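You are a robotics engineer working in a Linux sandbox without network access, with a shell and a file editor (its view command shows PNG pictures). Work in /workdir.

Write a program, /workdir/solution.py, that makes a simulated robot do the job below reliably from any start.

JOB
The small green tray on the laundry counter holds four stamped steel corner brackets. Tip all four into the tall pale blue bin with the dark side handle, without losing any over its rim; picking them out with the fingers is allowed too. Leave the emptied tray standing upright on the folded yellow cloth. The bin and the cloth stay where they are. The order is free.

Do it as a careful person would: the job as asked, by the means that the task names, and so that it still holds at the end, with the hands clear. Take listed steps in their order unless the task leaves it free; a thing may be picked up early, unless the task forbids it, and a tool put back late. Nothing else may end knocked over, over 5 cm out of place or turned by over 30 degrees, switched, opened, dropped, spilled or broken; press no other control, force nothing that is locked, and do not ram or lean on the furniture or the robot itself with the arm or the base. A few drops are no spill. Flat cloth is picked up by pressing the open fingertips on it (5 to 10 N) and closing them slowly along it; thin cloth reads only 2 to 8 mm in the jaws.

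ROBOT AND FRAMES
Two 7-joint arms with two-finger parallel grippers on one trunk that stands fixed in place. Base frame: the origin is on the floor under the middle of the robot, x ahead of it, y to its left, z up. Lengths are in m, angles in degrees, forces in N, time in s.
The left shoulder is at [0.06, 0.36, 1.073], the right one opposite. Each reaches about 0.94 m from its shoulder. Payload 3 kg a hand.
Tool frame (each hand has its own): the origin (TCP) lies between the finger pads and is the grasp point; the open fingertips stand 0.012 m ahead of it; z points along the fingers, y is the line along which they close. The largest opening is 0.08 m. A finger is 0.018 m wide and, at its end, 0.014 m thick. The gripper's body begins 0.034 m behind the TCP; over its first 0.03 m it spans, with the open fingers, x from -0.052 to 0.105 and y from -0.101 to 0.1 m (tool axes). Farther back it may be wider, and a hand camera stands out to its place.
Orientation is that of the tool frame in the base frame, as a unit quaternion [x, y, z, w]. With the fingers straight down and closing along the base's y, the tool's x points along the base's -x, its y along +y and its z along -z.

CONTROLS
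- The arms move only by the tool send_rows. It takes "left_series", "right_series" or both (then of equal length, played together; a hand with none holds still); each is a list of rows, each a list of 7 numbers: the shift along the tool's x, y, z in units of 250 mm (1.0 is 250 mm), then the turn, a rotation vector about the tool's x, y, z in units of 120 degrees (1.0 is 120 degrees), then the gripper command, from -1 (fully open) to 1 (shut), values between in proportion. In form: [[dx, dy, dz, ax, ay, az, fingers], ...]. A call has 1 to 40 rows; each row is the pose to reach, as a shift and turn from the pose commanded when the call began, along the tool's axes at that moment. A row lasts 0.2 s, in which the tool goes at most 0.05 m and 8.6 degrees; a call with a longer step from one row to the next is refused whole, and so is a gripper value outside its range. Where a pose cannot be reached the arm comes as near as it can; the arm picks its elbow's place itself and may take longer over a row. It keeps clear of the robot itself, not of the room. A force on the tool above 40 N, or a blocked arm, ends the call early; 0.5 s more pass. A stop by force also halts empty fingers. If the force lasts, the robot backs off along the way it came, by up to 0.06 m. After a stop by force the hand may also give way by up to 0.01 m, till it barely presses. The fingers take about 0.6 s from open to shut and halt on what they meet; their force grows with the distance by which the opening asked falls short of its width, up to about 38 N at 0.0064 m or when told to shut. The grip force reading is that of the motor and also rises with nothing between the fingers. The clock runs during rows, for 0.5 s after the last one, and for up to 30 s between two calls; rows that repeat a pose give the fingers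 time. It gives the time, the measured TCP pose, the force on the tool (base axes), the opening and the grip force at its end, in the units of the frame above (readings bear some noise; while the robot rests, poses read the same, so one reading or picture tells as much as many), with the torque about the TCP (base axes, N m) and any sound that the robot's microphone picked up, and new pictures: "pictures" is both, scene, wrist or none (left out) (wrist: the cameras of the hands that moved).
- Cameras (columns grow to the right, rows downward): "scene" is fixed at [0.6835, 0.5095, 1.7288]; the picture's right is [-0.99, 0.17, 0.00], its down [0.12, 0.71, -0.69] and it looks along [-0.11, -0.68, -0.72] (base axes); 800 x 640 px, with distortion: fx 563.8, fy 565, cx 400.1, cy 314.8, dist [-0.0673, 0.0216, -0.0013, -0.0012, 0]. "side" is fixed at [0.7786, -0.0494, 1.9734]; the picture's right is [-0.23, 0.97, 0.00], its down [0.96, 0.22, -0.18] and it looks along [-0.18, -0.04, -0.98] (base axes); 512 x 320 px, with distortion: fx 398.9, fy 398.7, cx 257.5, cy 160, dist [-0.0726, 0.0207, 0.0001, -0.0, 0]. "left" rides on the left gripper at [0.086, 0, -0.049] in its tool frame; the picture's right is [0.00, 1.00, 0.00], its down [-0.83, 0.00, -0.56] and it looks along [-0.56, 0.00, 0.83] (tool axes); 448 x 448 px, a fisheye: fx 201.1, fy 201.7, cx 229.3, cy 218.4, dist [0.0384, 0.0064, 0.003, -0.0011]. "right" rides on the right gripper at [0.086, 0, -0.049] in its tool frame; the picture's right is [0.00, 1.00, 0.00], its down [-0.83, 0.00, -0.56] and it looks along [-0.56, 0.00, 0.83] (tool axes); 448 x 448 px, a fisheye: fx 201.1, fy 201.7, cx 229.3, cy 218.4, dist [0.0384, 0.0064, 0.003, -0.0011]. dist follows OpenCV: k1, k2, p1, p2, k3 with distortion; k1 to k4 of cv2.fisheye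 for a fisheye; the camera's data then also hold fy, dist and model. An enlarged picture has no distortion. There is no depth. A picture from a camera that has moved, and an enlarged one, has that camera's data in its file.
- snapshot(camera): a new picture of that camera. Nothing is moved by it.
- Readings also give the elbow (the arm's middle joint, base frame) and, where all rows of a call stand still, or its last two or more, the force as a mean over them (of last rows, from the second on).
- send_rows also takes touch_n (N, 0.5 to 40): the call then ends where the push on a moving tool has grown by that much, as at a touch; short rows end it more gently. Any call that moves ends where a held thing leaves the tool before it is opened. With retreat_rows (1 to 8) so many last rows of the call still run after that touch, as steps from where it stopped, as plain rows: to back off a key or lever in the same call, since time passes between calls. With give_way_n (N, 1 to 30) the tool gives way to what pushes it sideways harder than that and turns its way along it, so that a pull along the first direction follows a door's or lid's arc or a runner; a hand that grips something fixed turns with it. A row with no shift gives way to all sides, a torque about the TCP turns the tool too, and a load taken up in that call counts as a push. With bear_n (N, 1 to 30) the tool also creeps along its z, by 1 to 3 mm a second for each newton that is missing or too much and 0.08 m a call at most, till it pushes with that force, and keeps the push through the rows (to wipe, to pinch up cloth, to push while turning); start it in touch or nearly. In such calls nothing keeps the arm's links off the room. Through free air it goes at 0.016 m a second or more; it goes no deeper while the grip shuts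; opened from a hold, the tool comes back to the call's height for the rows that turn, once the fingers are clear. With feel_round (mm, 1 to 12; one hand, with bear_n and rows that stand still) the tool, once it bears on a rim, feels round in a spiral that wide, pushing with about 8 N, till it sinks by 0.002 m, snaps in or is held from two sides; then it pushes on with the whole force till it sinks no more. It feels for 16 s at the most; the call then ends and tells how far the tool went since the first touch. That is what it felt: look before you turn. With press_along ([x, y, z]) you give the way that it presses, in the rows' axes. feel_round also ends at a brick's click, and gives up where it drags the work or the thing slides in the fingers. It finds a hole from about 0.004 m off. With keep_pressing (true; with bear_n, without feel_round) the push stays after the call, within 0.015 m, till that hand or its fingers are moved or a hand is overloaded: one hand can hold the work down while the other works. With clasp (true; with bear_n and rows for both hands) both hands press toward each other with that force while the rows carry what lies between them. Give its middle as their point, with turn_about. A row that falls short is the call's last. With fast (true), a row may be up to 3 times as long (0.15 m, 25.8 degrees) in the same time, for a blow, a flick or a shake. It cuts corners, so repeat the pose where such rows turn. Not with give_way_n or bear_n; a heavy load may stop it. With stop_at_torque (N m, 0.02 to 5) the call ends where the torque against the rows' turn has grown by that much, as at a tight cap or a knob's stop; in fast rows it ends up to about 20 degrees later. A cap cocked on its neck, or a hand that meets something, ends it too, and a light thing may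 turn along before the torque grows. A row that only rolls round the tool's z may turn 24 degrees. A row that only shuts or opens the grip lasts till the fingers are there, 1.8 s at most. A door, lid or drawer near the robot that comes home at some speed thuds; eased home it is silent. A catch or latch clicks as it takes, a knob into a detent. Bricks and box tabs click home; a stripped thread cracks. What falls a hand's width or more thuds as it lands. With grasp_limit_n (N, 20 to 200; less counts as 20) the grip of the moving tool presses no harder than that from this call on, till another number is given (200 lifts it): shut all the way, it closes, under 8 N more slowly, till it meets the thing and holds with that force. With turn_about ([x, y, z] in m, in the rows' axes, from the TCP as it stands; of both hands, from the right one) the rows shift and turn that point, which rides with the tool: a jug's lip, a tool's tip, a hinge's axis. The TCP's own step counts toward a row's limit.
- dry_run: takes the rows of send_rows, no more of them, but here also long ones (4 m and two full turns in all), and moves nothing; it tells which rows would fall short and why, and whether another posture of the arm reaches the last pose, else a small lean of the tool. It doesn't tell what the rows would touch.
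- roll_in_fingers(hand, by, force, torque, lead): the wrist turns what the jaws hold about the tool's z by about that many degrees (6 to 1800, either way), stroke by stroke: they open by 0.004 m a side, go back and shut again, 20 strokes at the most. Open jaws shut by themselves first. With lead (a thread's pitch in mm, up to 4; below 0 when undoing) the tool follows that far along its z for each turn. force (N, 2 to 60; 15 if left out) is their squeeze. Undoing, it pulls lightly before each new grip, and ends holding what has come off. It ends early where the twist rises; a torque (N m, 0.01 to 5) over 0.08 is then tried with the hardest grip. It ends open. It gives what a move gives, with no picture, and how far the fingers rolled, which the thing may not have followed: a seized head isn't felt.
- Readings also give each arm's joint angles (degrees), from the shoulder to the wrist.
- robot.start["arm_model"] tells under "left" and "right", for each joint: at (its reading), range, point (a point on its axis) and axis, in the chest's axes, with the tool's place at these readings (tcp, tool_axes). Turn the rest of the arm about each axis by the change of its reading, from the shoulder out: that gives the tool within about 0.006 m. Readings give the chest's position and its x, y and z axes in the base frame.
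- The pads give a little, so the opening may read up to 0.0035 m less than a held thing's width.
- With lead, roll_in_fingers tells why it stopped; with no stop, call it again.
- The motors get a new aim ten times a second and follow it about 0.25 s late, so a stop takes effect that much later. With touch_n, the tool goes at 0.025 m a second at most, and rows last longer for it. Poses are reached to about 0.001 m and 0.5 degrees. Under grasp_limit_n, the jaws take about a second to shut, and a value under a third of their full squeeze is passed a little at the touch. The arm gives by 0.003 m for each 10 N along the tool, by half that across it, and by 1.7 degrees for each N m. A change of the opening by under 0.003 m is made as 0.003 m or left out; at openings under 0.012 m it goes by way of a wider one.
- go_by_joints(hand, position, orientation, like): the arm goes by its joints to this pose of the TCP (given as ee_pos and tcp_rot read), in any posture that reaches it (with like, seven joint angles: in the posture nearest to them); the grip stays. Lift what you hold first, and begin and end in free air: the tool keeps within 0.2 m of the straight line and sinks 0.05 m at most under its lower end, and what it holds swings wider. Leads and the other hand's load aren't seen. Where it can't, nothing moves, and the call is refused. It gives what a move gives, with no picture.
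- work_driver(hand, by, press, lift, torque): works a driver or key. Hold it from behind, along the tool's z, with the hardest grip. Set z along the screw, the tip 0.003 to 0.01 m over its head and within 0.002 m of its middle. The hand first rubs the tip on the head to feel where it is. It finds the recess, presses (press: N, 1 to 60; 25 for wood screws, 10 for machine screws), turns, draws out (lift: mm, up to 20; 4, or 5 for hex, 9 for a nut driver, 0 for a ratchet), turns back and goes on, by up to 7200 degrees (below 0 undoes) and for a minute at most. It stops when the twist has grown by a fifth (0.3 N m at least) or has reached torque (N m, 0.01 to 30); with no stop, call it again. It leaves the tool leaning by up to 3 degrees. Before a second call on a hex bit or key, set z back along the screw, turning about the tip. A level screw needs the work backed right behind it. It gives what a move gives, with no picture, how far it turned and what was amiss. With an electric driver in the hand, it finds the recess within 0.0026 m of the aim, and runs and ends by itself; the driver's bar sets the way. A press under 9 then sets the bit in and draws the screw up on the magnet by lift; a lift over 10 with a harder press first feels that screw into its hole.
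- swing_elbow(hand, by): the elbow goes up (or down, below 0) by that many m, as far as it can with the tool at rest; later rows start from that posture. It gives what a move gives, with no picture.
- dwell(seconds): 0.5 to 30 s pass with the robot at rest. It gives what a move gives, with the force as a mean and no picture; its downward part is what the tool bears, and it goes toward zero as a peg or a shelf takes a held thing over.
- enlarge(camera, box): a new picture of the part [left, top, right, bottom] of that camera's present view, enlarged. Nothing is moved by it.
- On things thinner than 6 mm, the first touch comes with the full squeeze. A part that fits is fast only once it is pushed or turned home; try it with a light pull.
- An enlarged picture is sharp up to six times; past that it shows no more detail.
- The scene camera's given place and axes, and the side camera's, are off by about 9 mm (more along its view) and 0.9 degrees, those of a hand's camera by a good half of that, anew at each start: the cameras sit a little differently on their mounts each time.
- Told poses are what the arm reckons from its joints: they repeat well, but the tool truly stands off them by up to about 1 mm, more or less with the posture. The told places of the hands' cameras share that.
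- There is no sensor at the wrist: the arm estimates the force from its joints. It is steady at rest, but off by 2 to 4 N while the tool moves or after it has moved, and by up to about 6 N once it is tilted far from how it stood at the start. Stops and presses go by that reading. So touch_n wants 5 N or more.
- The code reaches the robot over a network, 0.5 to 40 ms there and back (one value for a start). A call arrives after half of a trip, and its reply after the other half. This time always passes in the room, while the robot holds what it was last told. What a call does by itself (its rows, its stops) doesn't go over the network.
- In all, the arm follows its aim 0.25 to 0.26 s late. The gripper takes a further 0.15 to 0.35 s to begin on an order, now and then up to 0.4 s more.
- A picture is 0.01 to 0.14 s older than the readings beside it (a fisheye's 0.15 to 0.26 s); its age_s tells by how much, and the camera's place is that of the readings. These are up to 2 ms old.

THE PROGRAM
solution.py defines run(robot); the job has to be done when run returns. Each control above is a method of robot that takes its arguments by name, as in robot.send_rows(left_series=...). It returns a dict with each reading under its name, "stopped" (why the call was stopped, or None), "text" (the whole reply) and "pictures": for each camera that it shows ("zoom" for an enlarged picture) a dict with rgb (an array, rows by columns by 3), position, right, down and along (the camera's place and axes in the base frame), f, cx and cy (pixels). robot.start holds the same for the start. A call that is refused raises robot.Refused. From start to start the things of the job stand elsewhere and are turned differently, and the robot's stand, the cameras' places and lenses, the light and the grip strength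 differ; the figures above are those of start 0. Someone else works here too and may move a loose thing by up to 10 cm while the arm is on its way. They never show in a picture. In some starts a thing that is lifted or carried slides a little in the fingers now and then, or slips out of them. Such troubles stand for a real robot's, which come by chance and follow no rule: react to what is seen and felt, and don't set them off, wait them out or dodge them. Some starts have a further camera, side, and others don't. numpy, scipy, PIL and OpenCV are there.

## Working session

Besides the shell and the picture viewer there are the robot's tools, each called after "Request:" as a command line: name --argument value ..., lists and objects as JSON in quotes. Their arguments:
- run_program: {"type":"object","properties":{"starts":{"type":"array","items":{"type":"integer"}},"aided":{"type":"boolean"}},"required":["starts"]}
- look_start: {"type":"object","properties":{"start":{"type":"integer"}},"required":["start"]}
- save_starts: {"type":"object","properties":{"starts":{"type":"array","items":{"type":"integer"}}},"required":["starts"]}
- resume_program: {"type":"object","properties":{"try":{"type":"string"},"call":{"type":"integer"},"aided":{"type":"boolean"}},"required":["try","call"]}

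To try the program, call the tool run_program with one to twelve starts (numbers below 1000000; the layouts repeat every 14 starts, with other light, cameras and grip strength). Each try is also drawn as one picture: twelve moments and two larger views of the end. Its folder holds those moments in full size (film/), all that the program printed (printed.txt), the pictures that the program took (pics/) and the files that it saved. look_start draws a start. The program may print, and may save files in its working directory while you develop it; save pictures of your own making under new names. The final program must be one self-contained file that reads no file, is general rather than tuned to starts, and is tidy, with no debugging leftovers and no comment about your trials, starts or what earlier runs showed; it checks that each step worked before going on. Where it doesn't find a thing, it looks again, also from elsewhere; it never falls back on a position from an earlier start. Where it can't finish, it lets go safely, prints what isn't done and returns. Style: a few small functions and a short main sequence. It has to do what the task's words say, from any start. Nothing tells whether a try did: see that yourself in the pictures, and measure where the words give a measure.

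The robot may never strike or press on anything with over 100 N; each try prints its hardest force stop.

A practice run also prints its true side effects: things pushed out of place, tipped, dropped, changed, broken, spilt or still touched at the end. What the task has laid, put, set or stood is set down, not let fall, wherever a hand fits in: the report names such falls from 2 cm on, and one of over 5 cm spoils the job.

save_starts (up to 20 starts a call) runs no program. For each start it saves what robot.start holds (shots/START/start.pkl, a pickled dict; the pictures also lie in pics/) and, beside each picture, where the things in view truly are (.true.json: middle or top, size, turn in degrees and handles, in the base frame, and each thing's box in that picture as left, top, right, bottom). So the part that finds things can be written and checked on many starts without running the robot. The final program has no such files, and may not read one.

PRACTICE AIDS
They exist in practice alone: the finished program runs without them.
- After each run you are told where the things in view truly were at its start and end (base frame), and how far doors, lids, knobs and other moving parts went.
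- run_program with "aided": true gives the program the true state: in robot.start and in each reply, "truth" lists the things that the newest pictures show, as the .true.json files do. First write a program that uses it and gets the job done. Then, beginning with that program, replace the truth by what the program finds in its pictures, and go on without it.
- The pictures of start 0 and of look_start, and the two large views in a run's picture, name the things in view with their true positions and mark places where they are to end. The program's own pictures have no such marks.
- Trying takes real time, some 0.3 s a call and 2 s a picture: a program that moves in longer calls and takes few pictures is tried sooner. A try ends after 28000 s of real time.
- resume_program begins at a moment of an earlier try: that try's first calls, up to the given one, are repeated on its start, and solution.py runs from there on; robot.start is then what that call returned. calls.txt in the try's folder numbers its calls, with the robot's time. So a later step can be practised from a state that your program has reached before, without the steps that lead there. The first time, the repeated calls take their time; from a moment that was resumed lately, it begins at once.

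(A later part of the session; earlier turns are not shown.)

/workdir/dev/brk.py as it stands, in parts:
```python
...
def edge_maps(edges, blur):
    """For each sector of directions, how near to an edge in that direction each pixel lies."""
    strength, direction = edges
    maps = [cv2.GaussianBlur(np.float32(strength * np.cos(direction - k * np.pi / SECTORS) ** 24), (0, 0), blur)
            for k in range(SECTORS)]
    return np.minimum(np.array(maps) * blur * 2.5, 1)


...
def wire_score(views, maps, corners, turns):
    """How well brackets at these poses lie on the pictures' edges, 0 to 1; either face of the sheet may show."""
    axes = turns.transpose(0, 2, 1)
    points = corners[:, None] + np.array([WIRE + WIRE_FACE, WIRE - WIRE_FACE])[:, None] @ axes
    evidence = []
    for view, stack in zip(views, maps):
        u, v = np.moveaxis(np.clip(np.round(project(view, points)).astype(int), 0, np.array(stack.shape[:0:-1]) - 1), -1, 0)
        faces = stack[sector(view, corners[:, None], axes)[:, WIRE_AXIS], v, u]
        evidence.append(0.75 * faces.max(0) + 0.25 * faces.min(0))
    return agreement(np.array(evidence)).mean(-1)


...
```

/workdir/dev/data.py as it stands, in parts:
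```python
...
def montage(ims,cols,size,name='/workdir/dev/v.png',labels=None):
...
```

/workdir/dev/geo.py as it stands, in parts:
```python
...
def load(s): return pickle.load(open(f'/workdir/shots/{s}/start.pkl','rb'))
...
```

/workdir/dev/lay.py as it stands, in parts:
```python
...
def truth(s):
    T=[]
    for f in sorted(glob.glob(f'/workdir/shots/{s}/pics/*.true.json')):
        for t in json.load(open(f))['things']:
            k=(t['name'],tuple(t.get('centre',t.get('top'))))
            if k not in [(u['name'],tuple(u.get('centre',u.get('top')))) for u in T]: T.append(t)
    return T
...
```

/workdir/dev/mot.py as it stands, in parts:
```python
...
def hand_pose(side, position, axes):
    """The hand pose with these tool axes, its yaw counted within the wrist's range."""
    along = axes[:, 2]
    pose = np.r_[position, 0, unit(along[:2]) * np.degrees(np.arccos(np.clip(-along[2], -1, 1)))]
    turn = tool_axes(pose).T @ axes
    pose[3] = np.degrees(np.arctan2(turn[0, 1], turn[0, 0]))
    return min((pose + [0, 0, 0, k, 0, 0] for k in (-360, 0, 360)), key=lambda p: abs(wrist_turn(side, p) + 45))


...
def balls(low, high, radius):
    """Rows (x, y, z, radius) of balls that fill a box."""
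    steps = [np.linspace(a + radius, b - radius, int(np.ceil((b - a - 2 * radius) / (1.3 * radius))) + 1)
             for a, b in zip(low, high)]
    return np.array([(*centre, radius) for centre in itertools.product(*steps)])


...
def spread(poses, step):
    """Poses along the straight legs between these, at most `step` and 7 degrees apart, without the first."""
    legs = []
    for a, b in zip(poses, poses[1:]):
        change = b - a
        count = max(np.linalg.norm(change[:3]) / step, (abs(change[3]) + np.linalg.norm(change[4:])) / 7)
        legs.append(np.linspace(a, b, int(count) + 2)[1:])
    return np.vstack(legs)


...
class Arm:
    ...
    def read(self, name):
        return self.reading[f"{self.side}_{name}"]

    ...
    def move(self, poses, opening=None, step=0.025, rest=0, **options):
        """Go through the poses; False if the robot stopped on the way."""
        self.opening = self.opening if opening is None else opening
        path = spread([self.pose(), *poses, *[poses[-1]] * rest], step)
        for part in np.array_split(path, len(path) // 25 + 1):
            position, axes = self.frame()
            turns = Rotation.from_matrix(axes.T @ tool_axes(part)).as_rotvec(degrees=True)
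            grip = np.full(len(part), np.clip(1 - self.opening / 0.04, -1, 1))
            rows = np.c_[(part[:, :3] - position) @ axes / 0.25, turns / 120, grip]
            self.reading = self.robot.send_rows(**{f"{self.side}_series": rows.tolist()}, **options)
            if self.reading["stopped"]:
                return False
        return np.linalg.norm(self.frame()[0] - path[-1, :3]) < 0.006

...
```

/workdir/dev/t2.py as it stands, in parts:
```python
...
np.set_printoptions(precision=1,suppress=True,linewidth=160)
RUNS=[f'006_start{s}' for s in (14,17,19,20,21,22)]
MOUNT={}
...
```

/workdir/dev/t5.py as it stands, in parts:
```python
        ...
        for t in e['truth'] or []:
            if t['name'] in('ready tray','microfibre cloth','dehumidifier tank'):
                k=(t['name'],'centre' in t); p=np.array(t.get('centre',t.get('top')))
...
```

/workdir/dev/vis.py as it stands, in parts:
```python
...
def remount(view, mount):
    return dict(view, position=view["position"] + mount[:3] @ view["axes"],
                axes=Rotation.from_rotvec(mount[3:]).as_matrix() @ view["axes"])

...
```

```bash
mkdir -p /workdir/dev/old && cd /workdir/dev && cat > main.py <<'E'
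"""Put the four brackets from the green tray into the blue bin, then stand the tray on the yellow cloth.

The right hand picks the brackets out one by one and the left hand carries the tray. Things are found with the
hands' cameras: tray, bin and cloth by their coloured outlines, the shiny brackets by their edges.
"""
import itertools
from collections import namedtuple

import cv2
import numpy as np
from scipy.optimize import least_squares
from scipy.spatial import ConvexHull
from scipy.spatial.transform import Rotation

BRACKETS = 4
COUNTER = 0.92
LEG, WIDTH, SHEET = 0.039, 0.016, 0.002
SHOULDER = {"left": np.array([0.06, 0.36, 1.073]), "right": np.array([0.06, -0.36, 1.073])}
MIRROR = {"left": -1, "right": 1}
UP = np.array([0.0, 0.0, 1.0])
HELD = 0.001  # the least opening that means something is in the jaws
SURE, LIKELY = 0.38, 0.28  # how well a bracket has to match the pictures

Block = namedtuple("Block", "centre size axes margin", defaults=(np.eye(3), 0.0))
Bracket = namedtuple("Bracket", "match corner axes")
Grip = namedtuple("Grip", "points across opening own others doubt")
Pinch = namedtuple("Pinch", "cost pose opening")


# Geometry


def unit(vectors):
    return vectors / (np.linalg.norm(vectors, axis=-1, keepdims=True) + 1e-12)


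def distance(a, b):
    return np.linalg.norm(np.subtract(a, b), axis=-1)


def heading(degrees):
    angle = np.radians(degrees)
    return np.stack([np.cos(angle), np.sin(angle), 0 * angle], -1)


def rotation(vectors):
    return Rotation.from_rotvec(vectors).as_matrix()


def grid(*steps):
    return np.array(list(itertools.product(*steps)), float)


def balls(low, high, radius):
    """Rows (x, y, z, radius) of balls that fill a box."""
    counts = np.ceil((np.subtract(high, low) - 2 * radius) / (1.3 * radius)).astype(int) + 1
    return grid(*(np.linspace(a + radius, b - radius, n) for a, b, n in zip(low, high, counts)), [radius])


def gap(points, blocks):
    """How far each point is from the nearest block, less that block's margin."""
    gaps = np.full(points.shape[:-1], np.inf)
    for centre, size, axes, margin in blocks:
        x, y, z = out = np.moveaxis(np.abs((points - centre) @ axes) - np.divide(size, 2), -1, 0)
        inside = np.minimum(np.maximum(np.maximum(x, y), z), 0)
        gaps = np.minimum(gaps, np.sqrt(sum(np.maximum(o, 0) ** 2 for o in out)) + inside - margin)
    return gaps


class Box:
    """The tray, the bin or the cloth. Its pose is the middle of its foot, its yaw and two tilts, in radians."""

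    def __init__(self, colour, size, pose=None):
        self.colour, self.size, self.pose = colour, np.array(size), pose

    def at(self, pose):
        return Box(self.colour, self.size, pose)

    def axes(self):
        return rotation([*self.pose[4:], 0]) @ rotation(self.pose[3] * UP)

    def place(self, points):
        return points @ self.axes().T + self.pose[:3]

    def rings(self, grow=0.0, corner=0.0075, taper=0.003):
        """Points round the foot and round the rim."""
        ring = heading(np.add.outer([0, 90, 180, 270], [1, 30, 60, 89]).ravel())
        foot = np.sign(ring) * (self.size / 2 - corner) + (corner + grow - taper) * ring
        return self.place(np.vstack([foot, foot + taper * ring + self.size * UP]))

    def block(self, margin=0.0):
        return Block(self.place(self.size * UP / 2), self.size, self.axes(), margin)

    def walls(self, margin=0.0, thickness=0.004):
        """The four walls and the floor."""
        sides = np.vstack([np.eye(3)[:2], -np.eye(3)])
        return [Block(self.place((side * (self.size - thickness) + self.size * UP) / 2),
                      np.where(side, thickness, self.size), self.axes(), margin) for side in sides]


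class Room:
    """What is known of the counter's front edge and of the things on the counter."""

    def __init__(self):
        self.edge = None
        self.tray = Box("green", (0.12, 0.11, 0.025))
        self.bin = Box("blue", (0.17, 0.15, 0.15))
        self.cloth = Box("yellow", (0.2, 0.2, 0.025))

    def counter(self, raised=0.0):
        return Block((self.edge + 1, 0, COUNTER - 0.5 + raised), (2, 3, 1))

    def bin_blocks(self):
        """The bin's walls, and room for a handle on either long side."""
        handles = [Block(self.bin.place(np.array([0, y, 0.085])), (0.016, 0.05, 0.1), self.bin.axes(), 0.01)
                   for y in (-0.1, 0.1)]
        return self.bin.walls(0.012) + handles

    def obstacles(self, low=0.045):
        """The bin, the counter with what lies low on it, the boiler, its knobs, and what stands at the back."""
        behind = [Block((self.edge + back + 0.5, 0, COUNTER + height + 0.5), (1, 3, 1))
                  for back, height in ((0.325, 0.22), (0.3, 0.35), (0.385, 0))]
        return [*self.bin_blocks(), self.counter(low), *behind]


# Pictures

SPOTS = np.stack(np.meshgrid(np.arange(0.35, 1.0, 0.004), np.arange(-0.5, 0.5, 0.004), COUNTER), -1)[:, :, 0]
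STANDING = np.array([0.1, 0.1, 0, 2, 0, 0] + [0] * 6)  # leeway of a box's pose and of the camera's mounting
TILTED = STANDING + np.array([0, 0, 0.02, 0, 0.15, 0.15] + [0] * 6)
CALIBRATING = STANDING + np.array([0] * 6 + [0.005] * 3 + [0.007] * 3)


def view_of(picture):
    return dict(picture, axes=np.array([picture["right"], picture["down"], picture["along"]], float))


def remount(view, mount):
    """The view as it is if the camera sits shifted and turned by this much."""
    return dict(view, position=view["position"] + mount[:3] @ view["axes"], axes=rotation(mount[3:]) @ view["axes"])


def project(view, points):
    x, y, z = np.moveaxis((points - view["position"]) @ view["axes"].T, -1, 0)
    if view.get("model") == "fisheye":
        radius = np.hypot(x, y) + 1e-9
        angle = np.arctan2(radius, z)
        scale = angle * np.polyval([*view["dist"][::-1], 1], angle ** 2) / radius
    else:
        scale = 1 / np.maximum(z, 1e-3)
    return np.stack([view["f"] * x * scale + view["cx"], view.get("fy", view["f"]) * y * scale + view["cy"]], -1)


def sample(image, pixels):
    return cv2.remap(np.float32(image), np.float32(pixels), None, cv2.INTER_NEAREST)


def pixels_per_mm(view, point):
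    return view["f"] / 1000 / distance(view["position"], point)


def colour_mask(view, colour):
    r, g, b = np.moveaxis(cv2.GaussianBlur(np.float32(view["rgb"]), (0, 0), 1.0) + 2, -1, 0)
    mask = {"green": (g > 1.1 * r) & (g > 1.2 * b),
            "blue": (b > 1.02 * r) & (g > 1.06 * r) & (g < 1.2 * b),
            "yellow": (b < 0.4 * g) & (g > 0.62 * r) & (g < r) & (r > 70)}[colour]
    return cv2.medianBlur(np.uint8(mask & (g > 14)), 3)


def patch_of(view, box):
    """The largest patch of the box's colour over the counter: its outline in pixels and its middle, or None."""
    labels = cv2.connectedComponents(colour_mask(view, box.colour))[1]
    over = sample(labels, project(view, SPOTS + box.size * UP / 2)).astype(int)
    votes = np.bincount(over[over > 0], minlength=1)
    if votes.max() < 120:
        return None
    outline = cv2.findContours(np.uint8(labels == votes.argmax()), cv2.RETR_EXTERNAL, cv2.CHAIN_APPROX_NONE)[0][0]
    return outline[:, 0], SPOTS[over == votes.argmax()].mean(0)


def beyond(pixels, corners):
    """How far each pixel lies outside the corners' convex hull."""
    sides = ConvexHull(corners, qhull_options="QJ").equations
    return (pixels @ sides[:, :2].T + sides[:, 2]).max(axis=1)


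def silhouette(view, outline):
    """Pixels of an outline that are neither at the picture's border nor in a notch."""
    inside = np.all((outline > 2) & (outline < np.array(view["rgb"].shape[1::-1]) - 3), axis=1)
    pixels = outline[inside & (beyond(outline, outline) > -2)]
    return pixels[::max(1, len(pixels) // 120)]


def misfit(view, pixels, box):
    """How far, in mm, each pixel of a silhouette lies off the box's outline."""
    return (beyond(pixels, project(view, box.rings())) + 0.5) / pixels_per_mm(view, box.pose[:3])


def fit_box(box, views, leeway):
    """Set the box's pose by the views. Gives the camera's mounting error, or None if the box isn't seen in them."""
    seen = [(view, silhouette(view, patch[0]), patch[1]) for view in views if (patch := patch_of(view, box))]
    if sum(len(pixels) for _, pixels, _ in seen) < 40:
        return None

    def residuals(steps, guess):
        pose, mount = np.split(guess + steps * leeway, 2)
        return np.concatenate([misfit(remount(v, mount), pixels, box.at(pose)) / 3 for v, pixels, _ in seen] + [steps])

    guesses = [np.r_[np.mean([middle for *_, middle in seen], axis=0), yaw, [0] * 8] for yaw in np.arange(4) * np.pi / 4]
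    fits = [least_squares(residuals, np.zeros(12), args=(g,), loss="soft_l1", f_scale=0.25, max_nfev=40) for g in guesses]
    fit, guess = min(zip(fits, guesses), key=lambda pair: pair[0].cost)
    if np.median(np.abs(fit.fun)) > 1.5:
        return None
    box.pose, mount = np.split(guess + fit.x * leeway, 2)
    return mount


def in_place(view, box):
    """Whether the view shows the box where it was."""
    patch = patch_of(view, box)
    return patch is not None and np.percentile(np.abs(misfit(view, silhouette(view, patch[0]), box)), 60) < 3


def counter_edge(views):
    """The x at which the dark floor gives way to the bright counter."""
    spots = SPOTS[np.abs(SPOTS[:, 0, 1]) < 0.3]
    bright = np.vstack([sample(np.log(view["rgb"].mean(-1) + 5), project(view, spots)) for view in views])
    steps = np.median(bright[:, 4:] - bright[:, :-4], axis=0)
    return spots[0, 2 + steps[:len(steps) // 2].argmax(), 0]


# Brackets: their legs run from the corner along x and y, their width along z

SECTORS = 12
TIPS = np.array([(x, y, z) for x, y in ((0, 0), (LEG, 0), (0, LEG)) for z in (-WIDTH / 2, WIDTH / 2)])
PLATES = ([0, 1, 3, 2], [0, 1, 5, 4])
RAILS = grid(np.linspace(0.1, 0.9, 5) * LEG, [0], (-WIDTH / 2, WIDTH / 2))
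WIRE = np.vstack([RAILS, RAILS[:, [1, 0, 2]], *(grid([x], [y], (-0.005, 0, 0.005)) for x, y, _ in TIPS[::2])])
WIRE_AXIS = np.repeat([0, 1, 2], [10, 10, 9])
WIRE_FACES = WIRE + np.multiply.outer([0.5, -0.5], (WIRE == 0) * [SHEET, SHEET, 0])
RESTS = unit(np.array([(0, 1, 0), (0, 0, 1), (-1, -1, 0)]))  # which way is up when a bracket rests on a flat top


def bracket_attitudes():
    """Turns of a bracket to try: the resting ones, and an even spread of leaning ones."""
    height = np.linspace(-0.99, 0.99, 160)[:, None]
    spiral = np.sqrt(1 - height ** 2) * heading(137.5 * np.arange(160)) + height * UP
    yaws = rotation(np.radians(np.arange(0, 360, 9))[:, None] * UP)
    ups = [*RESTS, *spiral[spiral[:, 1] >= spiral[:, 0]]]
    return np.vstack([yaws @ Rotation.align_vectors(UP, up)[0].as_matrix() for up in ups])


def resting(axes):
    return (axes[..., 2, :] @ RESTS.T).max(-1) > 0.9999


def bracket_blocks(bracket):
    return [Block(bracket.corner + bracket.axes[:, leg] * LEG / 2, size, bracket.axes)
            for leg, size in enumerate([(LEG, SHEET, WIDTH), (SHEET, LEG, WIDTH)])]


def gradient(channels):
    """The strength and the direction of a colour picture's gradient."""
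    gx, gy = (cv2.Sobel(channels, -1, *order, scale=1 / 8) for order in ((1, 0), (0, 1)))
    doubled = ((gx + 1j * gy) ** 2).sum(-1)
    return np.sqrt(np.abs(doubled)), np.angle(doubled) / 2


def edge_weights(view, tone, room):
    """Low weights for the edges that tray, cloth and bin have of their own."""
    weight, hue_change = np.ones(tone.shape[:2], np.float32), gradient(tone - tone.mean(-1, keepdims=True))[0]
    for box in (room.tray, room.cloth, room.bin):
        inner = cv2.erode(colour_mask(view, box.colour), np.ones((3, 3))) > 0
        weight[inner] = np.clip(hue_change[inner] / 0.02 - 0.3, 0.25, 1)
        if box is not room.tray and (patch := patch_of(view, box)):
            cv2.polylines(weight, [cv2.convexHull(patch[0])], True, 0.25, int(4 * pixels_per_mm(view, patch[1])) + 1)
    rims = [room.tray.rings(0.002), room.tray.rings(-0.004)[16:]]
    walls = cv2.fillPoly(0 * weight, [cv2.convexHull(np.int32(project(view, rim))) for rim in rims], 1)
    return np.where(walls, 0.15, weight)


def edge_pixels(view, room):
    """Strength, 0 to 1, and direction of a picture's thinned edges."""
    tone = cv2.GaussianBlur(np.log(np.float32(view["rgb"]) + 16), (0, 0), 1.3)
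    strength, across = gradient(tone)
    pixels, step = np.dstack(np.indices(strength.shape)[::-1]), np.dstack([np.cos(across), np.sin(across)])
    beside = [cv2.remap(strength, np.float32(pixels + s * step), None, cv2.INTER_LINEAR) for s in (1, -1)]
    ridges = (strength >= np.maximum(*beside)) * np.tanh(np.maximum(strength - 2 * np.median(strength), 0) / 0.025)
    return np.float32(ridges * edge_weights(view, tone, room)), across + np.pi / 2


def edge_maps(edges, blur):
    """For each sector of directions, how near to an edge in that direction each pixel lies."""
    strength, direction = edges
    maps = np.zeros((SECTORS, *strength.shape), np.float32)
    on = strength > 0
    maps[:, on] = strength[on] * np.cos(direction[on] - np.arange(SECTORS)[:, None] * np.pi / SECTORS) ** 24
    return np.minimum(np.array([cv2.GaussianBlur(m, (0, 0), blur) for m in maps]) * np.float32(2.5 * blur), 1)


def sector(view, points, directions):
    step = project(view, points + 0.001 * directions) - project(view, points)
    return np.round(np.arctan2(step[..., 1], step[..., 0]) * SECTORS / np.pi).astype(int) % SECTORS


def wire_match(views, maps, corners, axes):
    """How well brackets at these poses lie on edges in all the views, 0 to 1; either face of the sheet may show."""
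    directions = axes.transpose(0, 2, 1)
    points = corners[:, None] + WIRE_FACES[:, None] @ directions
    evidence = 0
    for view, stack in zip(views, maps):
        pixels = np.clip(np.round(project(view, points)).astype(int), 0, np.array(stack.shape[:0:-1]) - 1)
        faces = stack[sector(view, corners[:, None], directions)[:, WIRE_AXIS], pixels[..., 1], pixels[..., 0]]
        evidence += np.sqrt(0.75 * faces.max(0) + 0.25 * faces.min(0) + 0.01) / len(views)
    return (evidence ** 2).mean(-1)


def bracket_guesses(views, maps, centre, floors, reach=0.08, cell=0.002):
    """The best corners and axes among all attitudes at all places round the centre, lowest point on a floor."""
    pad, size = int(LEG / cell) + 2, 2 * int(reach / cell) + 1
    line = (np.arange(size + 2 * pad) - pad - size // 2) * cell
    heights = np.arange(min(floors), max(floors) + 0.06, cell)
    voxels = np.stack(np.meshgrid(heights, centre[1] + line, centre[0] + line, indexing="ij")[::-1], -1)
    pixels = [np.float32(project(view, voxels.reshape(-1, len(line), 3))) for view in views]
    volumes = [[np.sqrt(sample(m, p) + 0.01).reshape(voxels.shape[:3]) for m in stack] for p, stack in zip(pixels, maps)]
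    attitudes = bracket_attitudes()
    sectors = np.stack([sector(view, centre, attitudes.transpose(0, 2, 1)) for view in views], -1)
    merged = {key: (sum(volume[k] for volume, k in zip(volumes, key)) / len(views)) ** 2
              for key in set(map(tuple, sectors.reshape(-1, len(views))))}
    found = []
    for floor, (axes, keys, rests) in itertools.product(floors, zip(attitudes, sectors, resting(attitudes))):
        lift = floor + SHEET / 2 - (TIPS @ axes[2]).min()
        cells = np.round((WIRE @ axes.T + (lift - heights[0]) * UP) / cell).astype(int) + [pad, pad, 0]
        layers = [merged[tuple(key)] for key in keys]
        total = sum(layers[a][k, j:j + size, i:i + size] for (i, j, k), a in zip(cells.tolist(), WIRE_AXIS)) / len(WIRE)
        for _ in range(BRACKETS if rests else 1):
            j, i = np.unravel_index(total.argmax(), total.shape)
            found.append(Bracket(total[j, i] + 0.05 * rests, np.r_[centre[:2] + line[[i + pad, j + pad]], lift], axes))
            total[max(j - 5, 0):j + 6, max(i - 5, 0):i + 6] = 0
    _, corners, axes = zip(*sorted(found, key=lambda bracket: -bracket.match)[:1500])
    return np.array(corners), np.array(axes)


def settle(views, maps, corner, axes):
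    """Nudge a bracket's pose, by ever smaller steps, until it lies best on the edges."""
    steps = np.random.default_rng(0).normal(size=(12, 100, 6)) * np.repeat([0.001, 0.05], 3)
    steps[:, 0] = 0
    for step in steps * 0.85 ** np.arange(12)[:, None, None]:
        turned = rotation(step[:, 3:]) @ axes
        corners = corner + step[:, :3] + (axes - turned) @ WIRE.mean(0)
        matches = wire_match(views, maps, corners, turned)
        corner, axes = corners[matches.argmax()], turned[matches.argmax()]
    return Bracket(matches.max(), corner, axes)


def find_brackets(views, room, centre, most):
    """Up to `most` brackets round the centre and outside the bin; each one found takes its edges away."""
    scales = [pixels_per_mm(view, centre) for view in views]
    edges = [edge_pixels(view, room) for view in views]
    floors = [COUNTER + 0.003] + [COUNTER + 0.022] * int(gap(centre, [room.cloth.block()]) < 0.08)
    corners, axes = bracket_guesses(views, [edge_maps(e, 1.2 * s) for e, s in zip(edges, scales)], centre, floors)
    bonus = 0.05 * resting(axes) - (gap(corners, [room.bin.block()]) < 0)
    found = []
    while len(found) < most:
        coarse, fine = ([edge_maps(e, blur * s) for e, s in zip(edges, scales)] for blur in (1.0, 0.55))
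        order = np.argsort(-wire_match(views, coarse, corners, axes) - bonus)[:40]
        best = max((settle(views, fine, corners[k], axes[k]) for k in order), key=lambda bracket: bracket.match)
        if best.match < LIKELY:
            break
        found.append(best)
        for view, (strength, _), scale in zip(views, edges, scales):
            tips = np.int32(np.round(project(view, best.corner + TIPS @ best.axes.T)))
            cv2.polylines(strength, [tips[plate] for plate in PLATES], True, 0, int(3.5 * scale) + 1)
    return found


# The arms. A hand pose is (x, y, z, yaw, lean along x, lean along y), with the angles in degrees

FINGER = np.vstack([balls((-0.009, 0, -0.009), (0.009, 0.014, 0.012), 0.004),
                    balls((-0.01, 0.002, -0.022), (0.01, 0.02, -0.008), 0.005),
                    balls((-0.011, 0.004, -0.036), (0.011, 0.026, -0.02), 0.007)])
PALM = np.vstack([balls((-0.03, -0.102, -0.058), (0.03, 0.102, -0.034), 0.012),
                  balls((-0.033, -0.103, -0.16), (0.033, 0.103, -0.05), 0.02),
                  balls((-0.053, -0.02, -0.09), (-0.03, 0.02, -0.034), 0.01),
                  balls((0.03, -0.01, -0.095), (0.07, 0.01, -0.05), 0.01),
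                  balls((0.066, -0.02, -0.075), (0.106, 0.02, -0.034), 0.01),
                  balls((-0.049, -0.049, -0.31), (0.049, 0.049, -0.09), 0.049)])
NOTHING = np.zeros((0, 4))


def hand_shape(opening, load=NOTHING):
    finger = FINGER + [0, opening / 2, 0, 0]
    return np.vstack([PALM, finger, finger * [1, -1, 1, 1], load])


def tool_axes(poses):
    yaw, lean_x, lean_y = np.moveaxis(np.radians(poses[..., 3:]), -1, 0)
    lean = rotation(np.stack([lean_y, -lean_x, 0 * yaw], -1))
    return lean @ rotation(np.multiply.outer(yaw, UP)) @ np.diag([-1.0, 1.0, -1.0])


def shifted(poses, shift):
    return np.concatenate([poses[..., :3] + shift, poses[..., 3:]], -1)


def backed(poses, by=0.06):
    return shifted(poses, -by * tool_axes(poses)[..., 2])


def spread(poses, step):
    """Poses along the straight legs between these, at most `step` and 7 degrees apart, without the first."""
    legs = []
    for a, b in zip(poses, poses[1:]):
        count = max(distance(a[:3], b[:3]) / step, (abs(a[3] - b[3]) + distance(a[4:], b[4:])) / 7)
        legs.append(np.linspace(a, b, int(count) + 2)[1:])
    return np.vstack(legs)


class Arm:
    """One arm: where it reaches, its moves and its camera."""

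    def __init__(self, robot, side):
        self.robot, self.side, self.reading = robot, side, robot.start
        self.opening, self.mount = self.width(), np.zeros(6)
        camera, (position, axes) = view_of(robot.start["pictures"][side]), self.frame()
        self.lens = dict(camera, position=(camera["position"] - position) @ axes, axes=camera["axes"] @ axes)

    def width(self):
        return self.reading[f"{self.side}_gripper_width"]

    def frame(self):
        position, quaternion = (self.reading[f"{self.side}_{name}"] for name in ("ee_pos", "tcp_rot"))
        return np.array(position), Rotation.from_quat(quaternion).as_matrix()

    def pose(self):
        return self.pose_for(*self.frame())

    def pose_for(self, position, axes):
        """The hand pose with these tool axes, its yaw counted within the wrist's range."""
        along = axes[..., 2]
        lean = unit(along[..., :2]) * np.degrees(np.arccos(np.clip(-along[..., 2:], -1, 1)))
        pose = np.concatenate([position, 0 * lean[..., :1], lean], -1)
        turn = np.swapaxes(tool_axes(pose), -1, -2) @ axes
        pose[..., 3] = np.degrees(np.arctan2(turn[..., 0, 1], turn[..., 0, 0]))
        pose[..., 3] += 360 * MIRROR[self.side] * np.round(self.twist(pose) / 360)
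        return pose

    def twist(self, poses):
        """About how far the last joint is from the middle of its range."""
        out = poses[..., :2] - SHOULDER[self.side][:2] - 0.0036 * poses[..., 4:]
        return (np.degrees(np.arctan2(out[..., 1], out[..., 0])) - poses[..., 3]) * MIRROR[self.side] + 45

    def wrist(self, poses):
        along = tool_axes(poses)[..., 2]
        flange = poses[..., :3] - 0.207 * along
        back = SHOULDER[self.side] - flange
        return flange + 0.088 * unit(back - np.sum(back * along, -1, keepdims=True) * along)

    def reaches(self, poses):
        stretch = distance(self.wrist(poses), SHOULDER[self.side])
        return (stretch < 0.71) & (stretch > 0.35) & (np.abs(self.twist(poses)) < 150)

    def clearance(self, poses, shape, blocks):
        """For each pose, the least gap between the blocks and this shape in the tool frame or the forearm."""
        wrist = self.wrist(poses)
        back = unit(SHOULDER[self.side] - wrist)
        forearm = [wrist + k * unit(back + 0.15 * UP) + s * unit(np.cross(back, UP))
                   for k, s in grid((0, 0.08, 0.16), (-0.06, 0, 0.06))]
        hand = shape[:, :3] @ tool_axes(poses).transpose(0, 2, 1) + poses[:, None, :3]
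        return np.minimum((gap(hand, blocks) - shape[:, 3]).min(1), gap(np.array(forearm), blocks).min(0) - 0.055)

    def can_go(self, way, shape, blocks, least=0.0):
        poses = spread(way, 0.015)
        return self.reaches(poses[1:]).all() and self.clearance(poses, shape, blocks).min() >= least

    def exits(self, pose, shape, blocks, least=0.0):
        """Raised poses that can be reached straight from this one, the nearest first."""
        for height, aside, back in grid((0.215, 0.25), (0, 0.06, -0.06), (0, 0.025, 0.05, 0.1, 0.16)):
            raised = shifted(pose, [-back, aside, max(0, COUNTER + height - pose[2])])
            if self.can_go([pose, raised], shape, blocks, least):
                yield raised

    def route(self, goal, shape, blocks):
        """The way points of the shortest of a few simple ways to the goal that is in reach and clear, or None."""
        start = self.pose()
        least = min(0, self.clearance(start[None], shape, blocks)[0]) - 0.001
        if not self.reaches(goal) or self.clearance(goal[None], shape, blocks)[0] < 0:
            return None
        if self.can_go([start, goal], shape, blocks, least):
            return [goal]
        out, back = ([[], *([p] for p in itertools.islice(self.exits(end, shape, blocks, least), 5))] for end in (start, goal))
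        ways = sorted((np.array([start, *a, *b, goal]) for a in out for b in back),
                      key=lambda way: distance(way[1:, :3], way[:-1, :3]).sum())
        return next((list(way[1:]) for way in ways if self.can_go(way, shape, blocks, least)), None)

    def move(self, poses, opening=None, rest=1, **options):
        """Go through the poses and rest at the last; False if the hand didn't get there."""
        self.opening = self.opening if opening is None else opening
        path = spread([self.pose(), *poses, *[poses[-1]] * rest], 0.025)
        for part in np.array_split(path, len(path) // 35 + 1):
            position, axes = self.frame()
            turns = Rotation.from_matrix(axes.T @ tool_axes(part)).as_rotvec(degrees=True)
            fingers = np.full(len(part), np.clip(1 - self.opening / 0.04, -1, 1))
            rows = np.c_[(part[:, :3] - position) @ axes / 0.25, turns / 120, fingers]
            self.reading = self.robot.send_rows(**{f"{self.side}_series": rows.tolist()}, **options)
            if self.reading["stopped"]:
                return False
        return distance(self.frame()[0], path[-1, :3]) < 0.006

    def go(self, goals, blocks, opening, load=NOTHING):
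        """Go to the first of the goals to which there is a clear way."""
        way = next(filter(None, (self.route(goal, hand_shape(opening, load), blocks) for goal in goals)), None)
        return way is not None and self.move(way, opening)

    def set_jaws(self, opening):
        self.move([self.pose()], opening, rest=3)

    def park(self, blocks):
        return self.go([np.array([0.42, -0.42 * MIRROR[self.side], 1.28, 0, 0, 0])], blocks, 0.08)

    def wide_view(self):
        return remount(view_of(self.robot.snapshot(camera=self.side)["pictures"][self.side]), self.mount)

    def close_view(self, target, radius=0.105):
        position, axes = self.frame()
        ring = np.vstack([target + radius * heading(np.arange(0, 360, 30)) + z * UP for z in (0, 0.035)])
        pixels = project(self.lens, (ring - position) @ axes)
        half = np.clip(np.ptp(pixels, axis=0).max() / 2, 38, 150)
        middle = np.clip((pixels.min(0) + pixels.max(0)) / 2, half, np.array(self.lens["rgb"].shape[1::-1]) - half)
        box = [int(v) for v in (*(middle - half), *(middle + half))]
        return remount(view_of(self.robot.enlarge(camera=self.side, box=box)["pictures"]["zoom"]), self.mount)
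E
cat > t6.py <<'E'
from main import *; from data import *; from lay import get; import time
np.set_printoptions(precision=1,suppress=True,linewidth=160)
for s in (14,17,19,20,21,22):
    L=log(f'006_start{s}'); room=Room(); T=L[0]['truth']
    sv=L[0]['views'][0]; t0=time.time()
    m=fit_box(room.tray,L[1]['views'],CALIBRATING); t1=time.time()-t0
    def err(box,t,k='centre',per=180): return np.r_[(box.pose[:2]-t[k][:2])*1000,(box.pose[2]-.92)*1000,(np.degrees(box.pose[3])-t.get('yaw',0)+per/2)%per-per/2,np.degrees(box.pose[4:])]
    print(s,'tray',err(room.tray,get(T,'ready tray')[0]),'%.1fs'%t1,'edge %.3f %.3f'%(counter_edge([sv]),counter_edge([remount(sv,m)])))
    fit_box(room.tray,[remount(v,m) for v in L[1]['views']],TILTED); print('   tilted',err(room.tray,get(T,'ready tray')[0]))
    bv=[e for e in L if e['tag']=='bin'][0]['views'][0]
    for name,V in (('raw',[sv]),('cal',[remount(sv,m)]),('above',[remount(bv,m)]),('both',[remount(v,m) for v in (sv,bv)])):
        r=fit_box(room.bin,V,STANDING); b=get(T,'dehumidifier tank','top')[0]
        v=V[0]; print('   bin',name,r is not None,err(room.bin,b,'top'),np.percentile(misfit(v,silhouette(v,patch_of(v,room.bin)[0]),room.bin),[10,50,90]),in_place(remount(bv,m),room.bin))
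    r=fit_box(room.cloth,[remount(sv,m)],STANDING); print('   cloth',r is not None,err(room.cloth,get(T,'microfibre cloth')[0],per=90))
E
python t6.py
```

```text
14 tray [ 0.1  1.1 -0.   0.4  0.   0. ] 0.4s edge 0.482 0.486
   tilted [-0.1  1.1  0.3  0.4 -0.2  1. ]Traceback (most recent call last):
  File "/workdir/dev/t6.py", line 13, in <module>
    v=V[0]; print('   bin',name,r is not None,err(room.bin,b,'top'),np.percentile(misfit(v,silhouette(v,patch_of(v,room.bin)[0]),room.bin),[10,50,90]),in_place(remount(bv,m),room.bin))
                                              ~~~^^^^^^^^^^^^^^^^^^
  File "/workdir/dev/t6.py", line 7, in err
    def err(box,t,k='centre',per=180): return np.r_[(box.pose[:2]-t[k][:2])*1000,(box.pose[2]-.92)*1000,(np.degrees(box.pose[3])-t.get('yaw',0)+per/2)%per-per/2,np.degrees(box.pose[4:])]
                                                     ~~~~~~~~^^^^
TypeError: 'NoneType' object is not subscriptable
```

```bash
cd /workdir/dev; cat > t7.py <<'E'
from main import *; from data import *; from lay import get; import time
ims=[];lab=[]
for s in (14,17,19,20,21,22):
    L=log(f'006_start{s}'); room=Room(); T=L[0]['truth']
    m=fit_box(room.tray,L[1]['views'],CALIBRATING)
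    b=get(T,'dehumidifier tank','top')[0]; room.bin.pose=np.r_[b['top'][:2],.92,np.radians(b['yaw']),0,0]
    for v in (L[0]['views'][0],[e for e in L if e['tag']=='bin'][0]['views'][0]):
        v=remount(v,m); im=cv2.resize(v['rgb'],None,fx=2,fy=2)
        p=patch_of(v,room.bin)
        if p is not None:
            for x in silhouette(v,p[0]): cv2.circle(im,tuple(int(a) for a in x*2),1,(255,0,0),-1)
        cv2.polylines(im,[cv2.convexHull(np.int32(project(v,room.bin.rings())*2))],True,(0,255,0),1)
        ims.append(im); lab.append(s)
montage(ims,4,450,labels=lab)
E
python t7.py
```

```text
(no output)
```

View /workdir/dev/v.png

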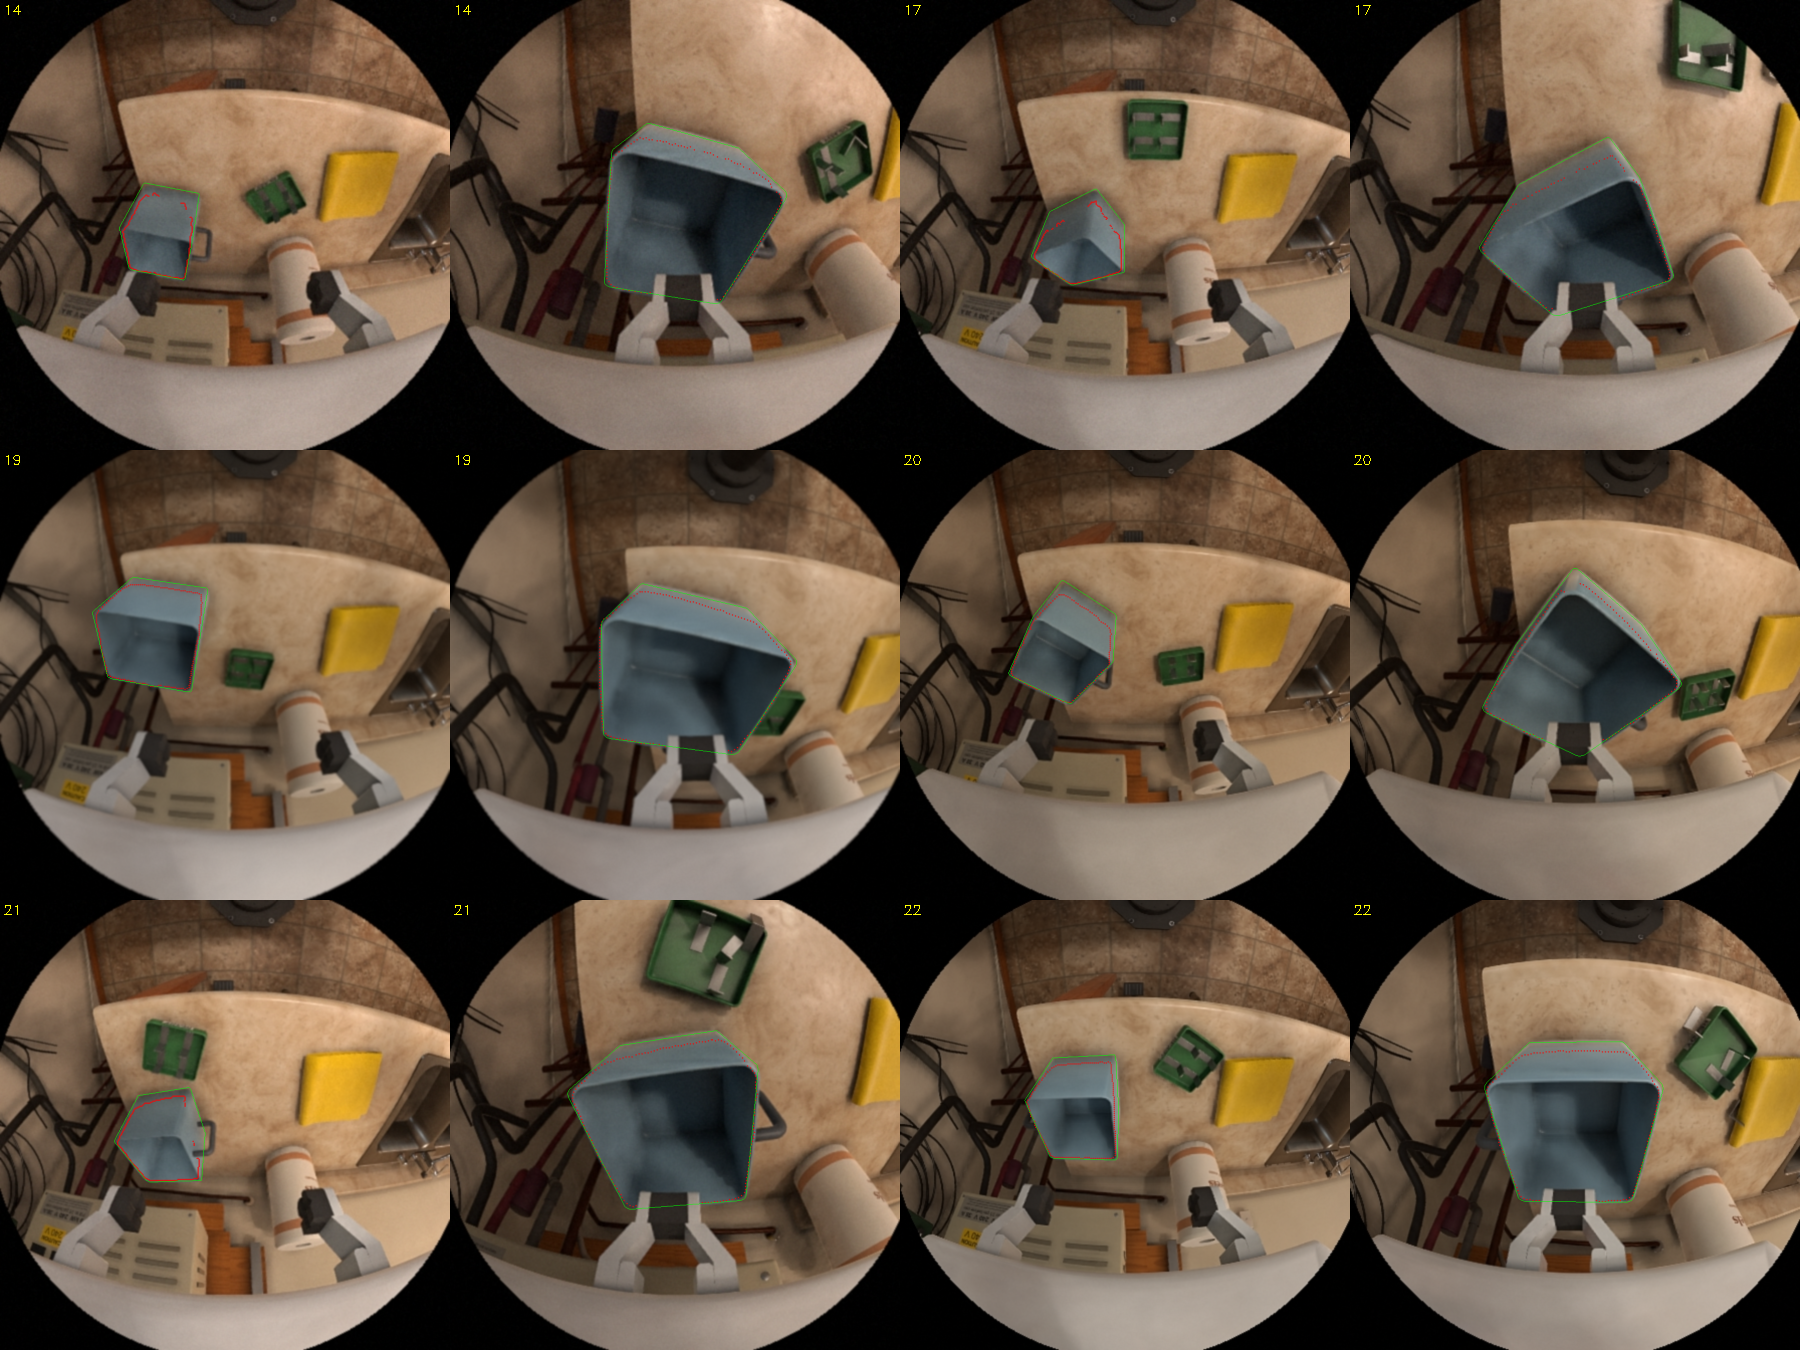

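Request:
save_starts --starts '[1000,1001,1002,1003,1004,1005,1006,1007,1008,1009,1010,1011,1012,1013,1014,1015,1016,1017,1018,1019]'

```text
shots/1000: start.pkl, pics/000_scene.true.json, pics/000_right.true.json, pics/000_left.true.json, pics/000_side.true.json
shots/1001: start.pkl, pics/000_scene.true.json, pics/000_right.true.json, pics/000_left.true.json, pics/000_side.true.json
shots/1002: start.pkl, pics/000_scene.true.json, pics/000_right.true.json, pics/000_left.true.json, pics/000_side.true.json
shots/1003: start.pkl, pics/000_scene.true.json, pics/000_right.true.json, pics/000_left.true.json, pics/000_side.true.json
shots/1004: start.pkl, pics/000_scene.true.json, pics/000_right.true.json, pics/000_left.true.json, pics/000_side.true.json
shots/1005: start.pkl, pics/000_scene.true.json, pics/000_right.true.json, pics/000_left.true.json, pics/000_side.true.json
shots/1006: start.pkl, pics/000_scene.true.json, pics/000_right.true.json, pics/000_left.true.json, pics/000_side.true.json
shots/1007: start.pkl, pics/000_scene.true.json, pics/000_right.true.json, pics/000_left.true.json, pics/000_side.true.json
shots/1008: start.pkl, pics/000_scene.true.json, pics/000_right.true.json, pics/000_left.true.json, pics/000_side.true.json
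shots/1009: start.pkl, pics/000_scene.true.json, pics/000_right.true.json, pics/000_left.true.json, pics/000_side.true.json
shots/1010: start.pkl, pics/000_scene.true.json, pics/000_right.true.json, pics/000_left.true.json, pics/000_side.true.json
shots/1011: start.pkl, pics/000_scene.true.json, pics/000_right.true.json, pics/000_left.true.json, pics/000_side.true.json
shots/1012: start.pkl, pics/000_scene.true.json, pics/000_right.true.json, pics/000_left.true.json, pics/000_side.true.json
shots/1013: start.pkl, pics/000_scene.true.json, pics/000_right.true.json, pics/000_left.true.json, pics/000_side.true.json
shots/1014: start.pkl, pics/000_scene.true.json, pics/000_right.true.json, pics/000_left.true.json, pics/000_side.true.json
shots/1015: start.pkl, pics/000_scene.true.json, pics/000_right.true.json, pics/000_left.true.json, pics/000_side.true.json
shots/1016: start.pkl, pics/000_scene.true.json, pics/000_right.true.json, pics/000_left.true.json, pics/000_side.true.json
shots/1017: start.pkl, pics/000_scene.true.json, pics/000_right.true.json, pics/000_left.true.json, pics/000_side.true.json
shots/1018: start.pkl, pics/000_scene.true.json, pics/000_right.true.json, pics/000_left.true.json, pics/000_side.true.json
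shots/1019: start.pkl, pics/000_scene.true.json, pics/000_right.true.json, pics/000_left.true.json, pics/000_side.true.json
```

Request:
save_starts --starts '[1020,1021,1022,1023,1024,1025,1026,1027,1028,1029,1030,1031,1032,1033,1034,1035,1036,1037,1038,1039]'

```text
shots/1020: start.pkl, pics/000_scene.true.json, pics/000_right.true.json, pics/000_left.true.json, pics/000_side.true.json
shots/1021: start.pkl, pics/000_scene.true.json, pics/000_right.true.json, pics/000_left.true.json, pics/000_side.true.json
shots/1022: start.pkl, pics/000_scene.true.json, pics/000_right.true.json, pics/000_left.true.json, pics/000_side.true.json
shots/1023: start.pkl, pics/000_scene.true.json, pics/000_right.true.json, pics/000_left.true.json, pics/000_side.true.json
shots/1024: start.pkl, pics/000_scene.true.json, pics/000_right.true.json, pics/000_left.true.json, pics/000_side.true.json
shots/1025: start.pkl, pics/000_scene.true.json, pics/000_right.true.json, pics/000_left.true.json, pics/000_side.true.json
shots/1026: start.pkl, pics/000_scene.true.json, pics/000_right.true.json, pics/000_left.true.json, pics/000_side.true.json
shots/1027: start.pkl, pics/000_scene.true.json, pics/000_right.true.json, pics/000_left.true.json, pics/000_side.true.json
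shots/1028: start.pkl, pics/000_scene.true.json, pics/000_right.true.json, pics/000_left.true.json, pics/000_side.true.json
shots/1029: start.pkl, pics/000_scene.true.json, pics/000_right.true.json, pics/000_left.true.json, pics/000_side.true.json
shots/1030: start.pkl, pics/000_scene.true.json, pics/000_right.true.json, pics/000_left.true.json, pics/000_side.true.json
shots/1031: start.pkl, pics/000_scene.true.json, pics/000_right.true.json, pics/000_left.true.json, pics/000_side.true.json
shots/1032: start.pkl, pics/000_scene.true.json, pics/000_right.true.json, pics/000_left.true.json, pics/000_side.true.json
shots/1033: start.pkl, pics/000_scene.true.json, pics/000_right.true.json, pics/000_left.true.json, pics/000_side.true.json
shots/1034: start.pkl, pics/000_scene.true.json, pics/000_right.true.json, pics/000_left.true.json, pics/000_side.true.json
shots/1035: start.pkl, pics/000_scene.true.json, pics/000_right.true.json, pics/000_left.true.json, pics/000_side.true.json
shots/1036: start.pkl, pics/000_scene.true.json, pics/000_right.true.json, pics/000_left.true.json, pics/000_side.true.json
shots/1037: start.pkl, pics/000_scene.true.json, pics/000_right.true.json, pics/000_left.true.json, pics/000_side.true.json
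shots/1038: start.pkl, pics/000_scene.true.json, pics/000_right.true.json, pics/000_left.true.json, pics/000_side.true.json
shots/1039: start.pkl, pics/000_scene.true.json, pics/000_right.true.json, pics/000_left.true.json, pics/000_side.true.json
```

```bash
cd /workdir/dev; cat > t8.py <<'E'
from main import *; from data import *; from lay import get,truth; import time
import matplotlib; matplotlib.use('Agg')
E
python -c "import matplotlib" 2>&1; cat > t8.py <<'E'
from main import *; from data import *; from lay import get,truth
np.set_printoptions(precision=2,suppress=True,linewidth=200)
rows=[]; canvas=[np.full((600,600,3),255,np.uint8) for _ in range(2)]
def plot(c,xy,col):
    p=np.int32(np.c_[300+xy[:,0]*300,300-xy[:,1]*300]); p=p[(p>=0).all(1)&(p<600).all(1)]
    c[p[:,1],p[:,0]]=col
for s in list(range(14))+list(range(1000,1040)):
    st=pickle.load(open(f'/workdir/shots/{s}/start.pkl','rb')); T=truth(s); room=Room()
    t=get(T,'ready tray')[0]; b=get(T,'dehumidifier tank','top')[0]; c=get(T,'microfibre cloth')[0]
    room.tray.pose=np.r_[t['centre'][:2],.92,np.radians(t['yaw']),0,0]; room.bin.pose=np.r_[b['top'][:2],.92,np.radians(b['yaw']),0,0]; room.cloth.pose=np.r_[c['centre'][:2],.92,0.1,0,0]
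    for cam in ('left','right'):
        v=view_of(st['pictures'][cam]); L=np.log(cv2.GaussianBlur(np.float32(v['rgb']),(0,0),1)+2)
        ch=np.dstack([L[...,1]-L[...,0],L[...,2]-L[...,1]])
        def m(box,k):
            x=cv2.fillPoly(np.zeros((448,448),np.uint8),[cv2.convexHull(np.int32(project(v,box.rings())))],1)
            return cv2.erode(x,np.ones((k,k)))>0
        spots=SPOTS[(np.abs(SPOTS[:,0,1]+.05)<0.3)][:,40:110]
        cnt=sample(ch,project(v,spots)).reshape(-1,2); ref=np.median(cnt,0)
        # gripper body
        body=np.median(ch[385:400,190:260].reshape(-1,2),0)
        rows.append(np.r_[ref,body,np.exp(np.median(sample(L,project(v,spots)).reshape(-1,3),0))[1]])
        for cv,o in zip(canvas,(0*ref,ref-[-.29,-.3])):
            plot(cv,ch[::9,::9].reshape(-1,2)-o,(200,200,200)) if 0 else None
            plot(cv,cnt[::20]-o,(0,0,255))
            plot(cv,ch[m(room.bin,13)][::10]-o,(255,0,0)); plot(cv,ch[m(room.tray,9)][::5]-o,(0,160,0)); plot(cv,ch[m(room.cloth,15)][::15]-o,(0,200,200))
            plot(cv,ch[385:400:3,100:350:10].reshape(-1,2)-o,(0,0,0))
rows=np.array(rows); print(np.percentile(rows,[0,5,50,95,100],axis=0))
for cv in canvas:
    for k in range(0,600,30): cv2.line(cv,(k,0),(k,600),(220,220,220) if k!=300 else 0); cv2.line(cv,(0,k),(600,k),(220,220,220) if k!=300 else 0)
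cv2.imwrite('v.png',cv2.resize(np.hstack(canvas),None,fx=1.4,fy=1.4))
E
python t8.py
```

```text
Traceback (most recent call last):
  File "<string>", line 1, in <module>
    import matplotlib
ModuleNotFoundError: No module named 'matplotlib'
[[ -0.3   -0.34  -0.24  -0.28  99.06]
 [ -0.25  -0.32  -0.17  -0.26 107.63]
 [ -0.21  -0.28  -0.08  -0.06 124.08]
 [ -0.17  -0.25  -0.03  -0.02 149.78]
 [ -0.15  -0.25   0.02   0.02 163.22]]
```

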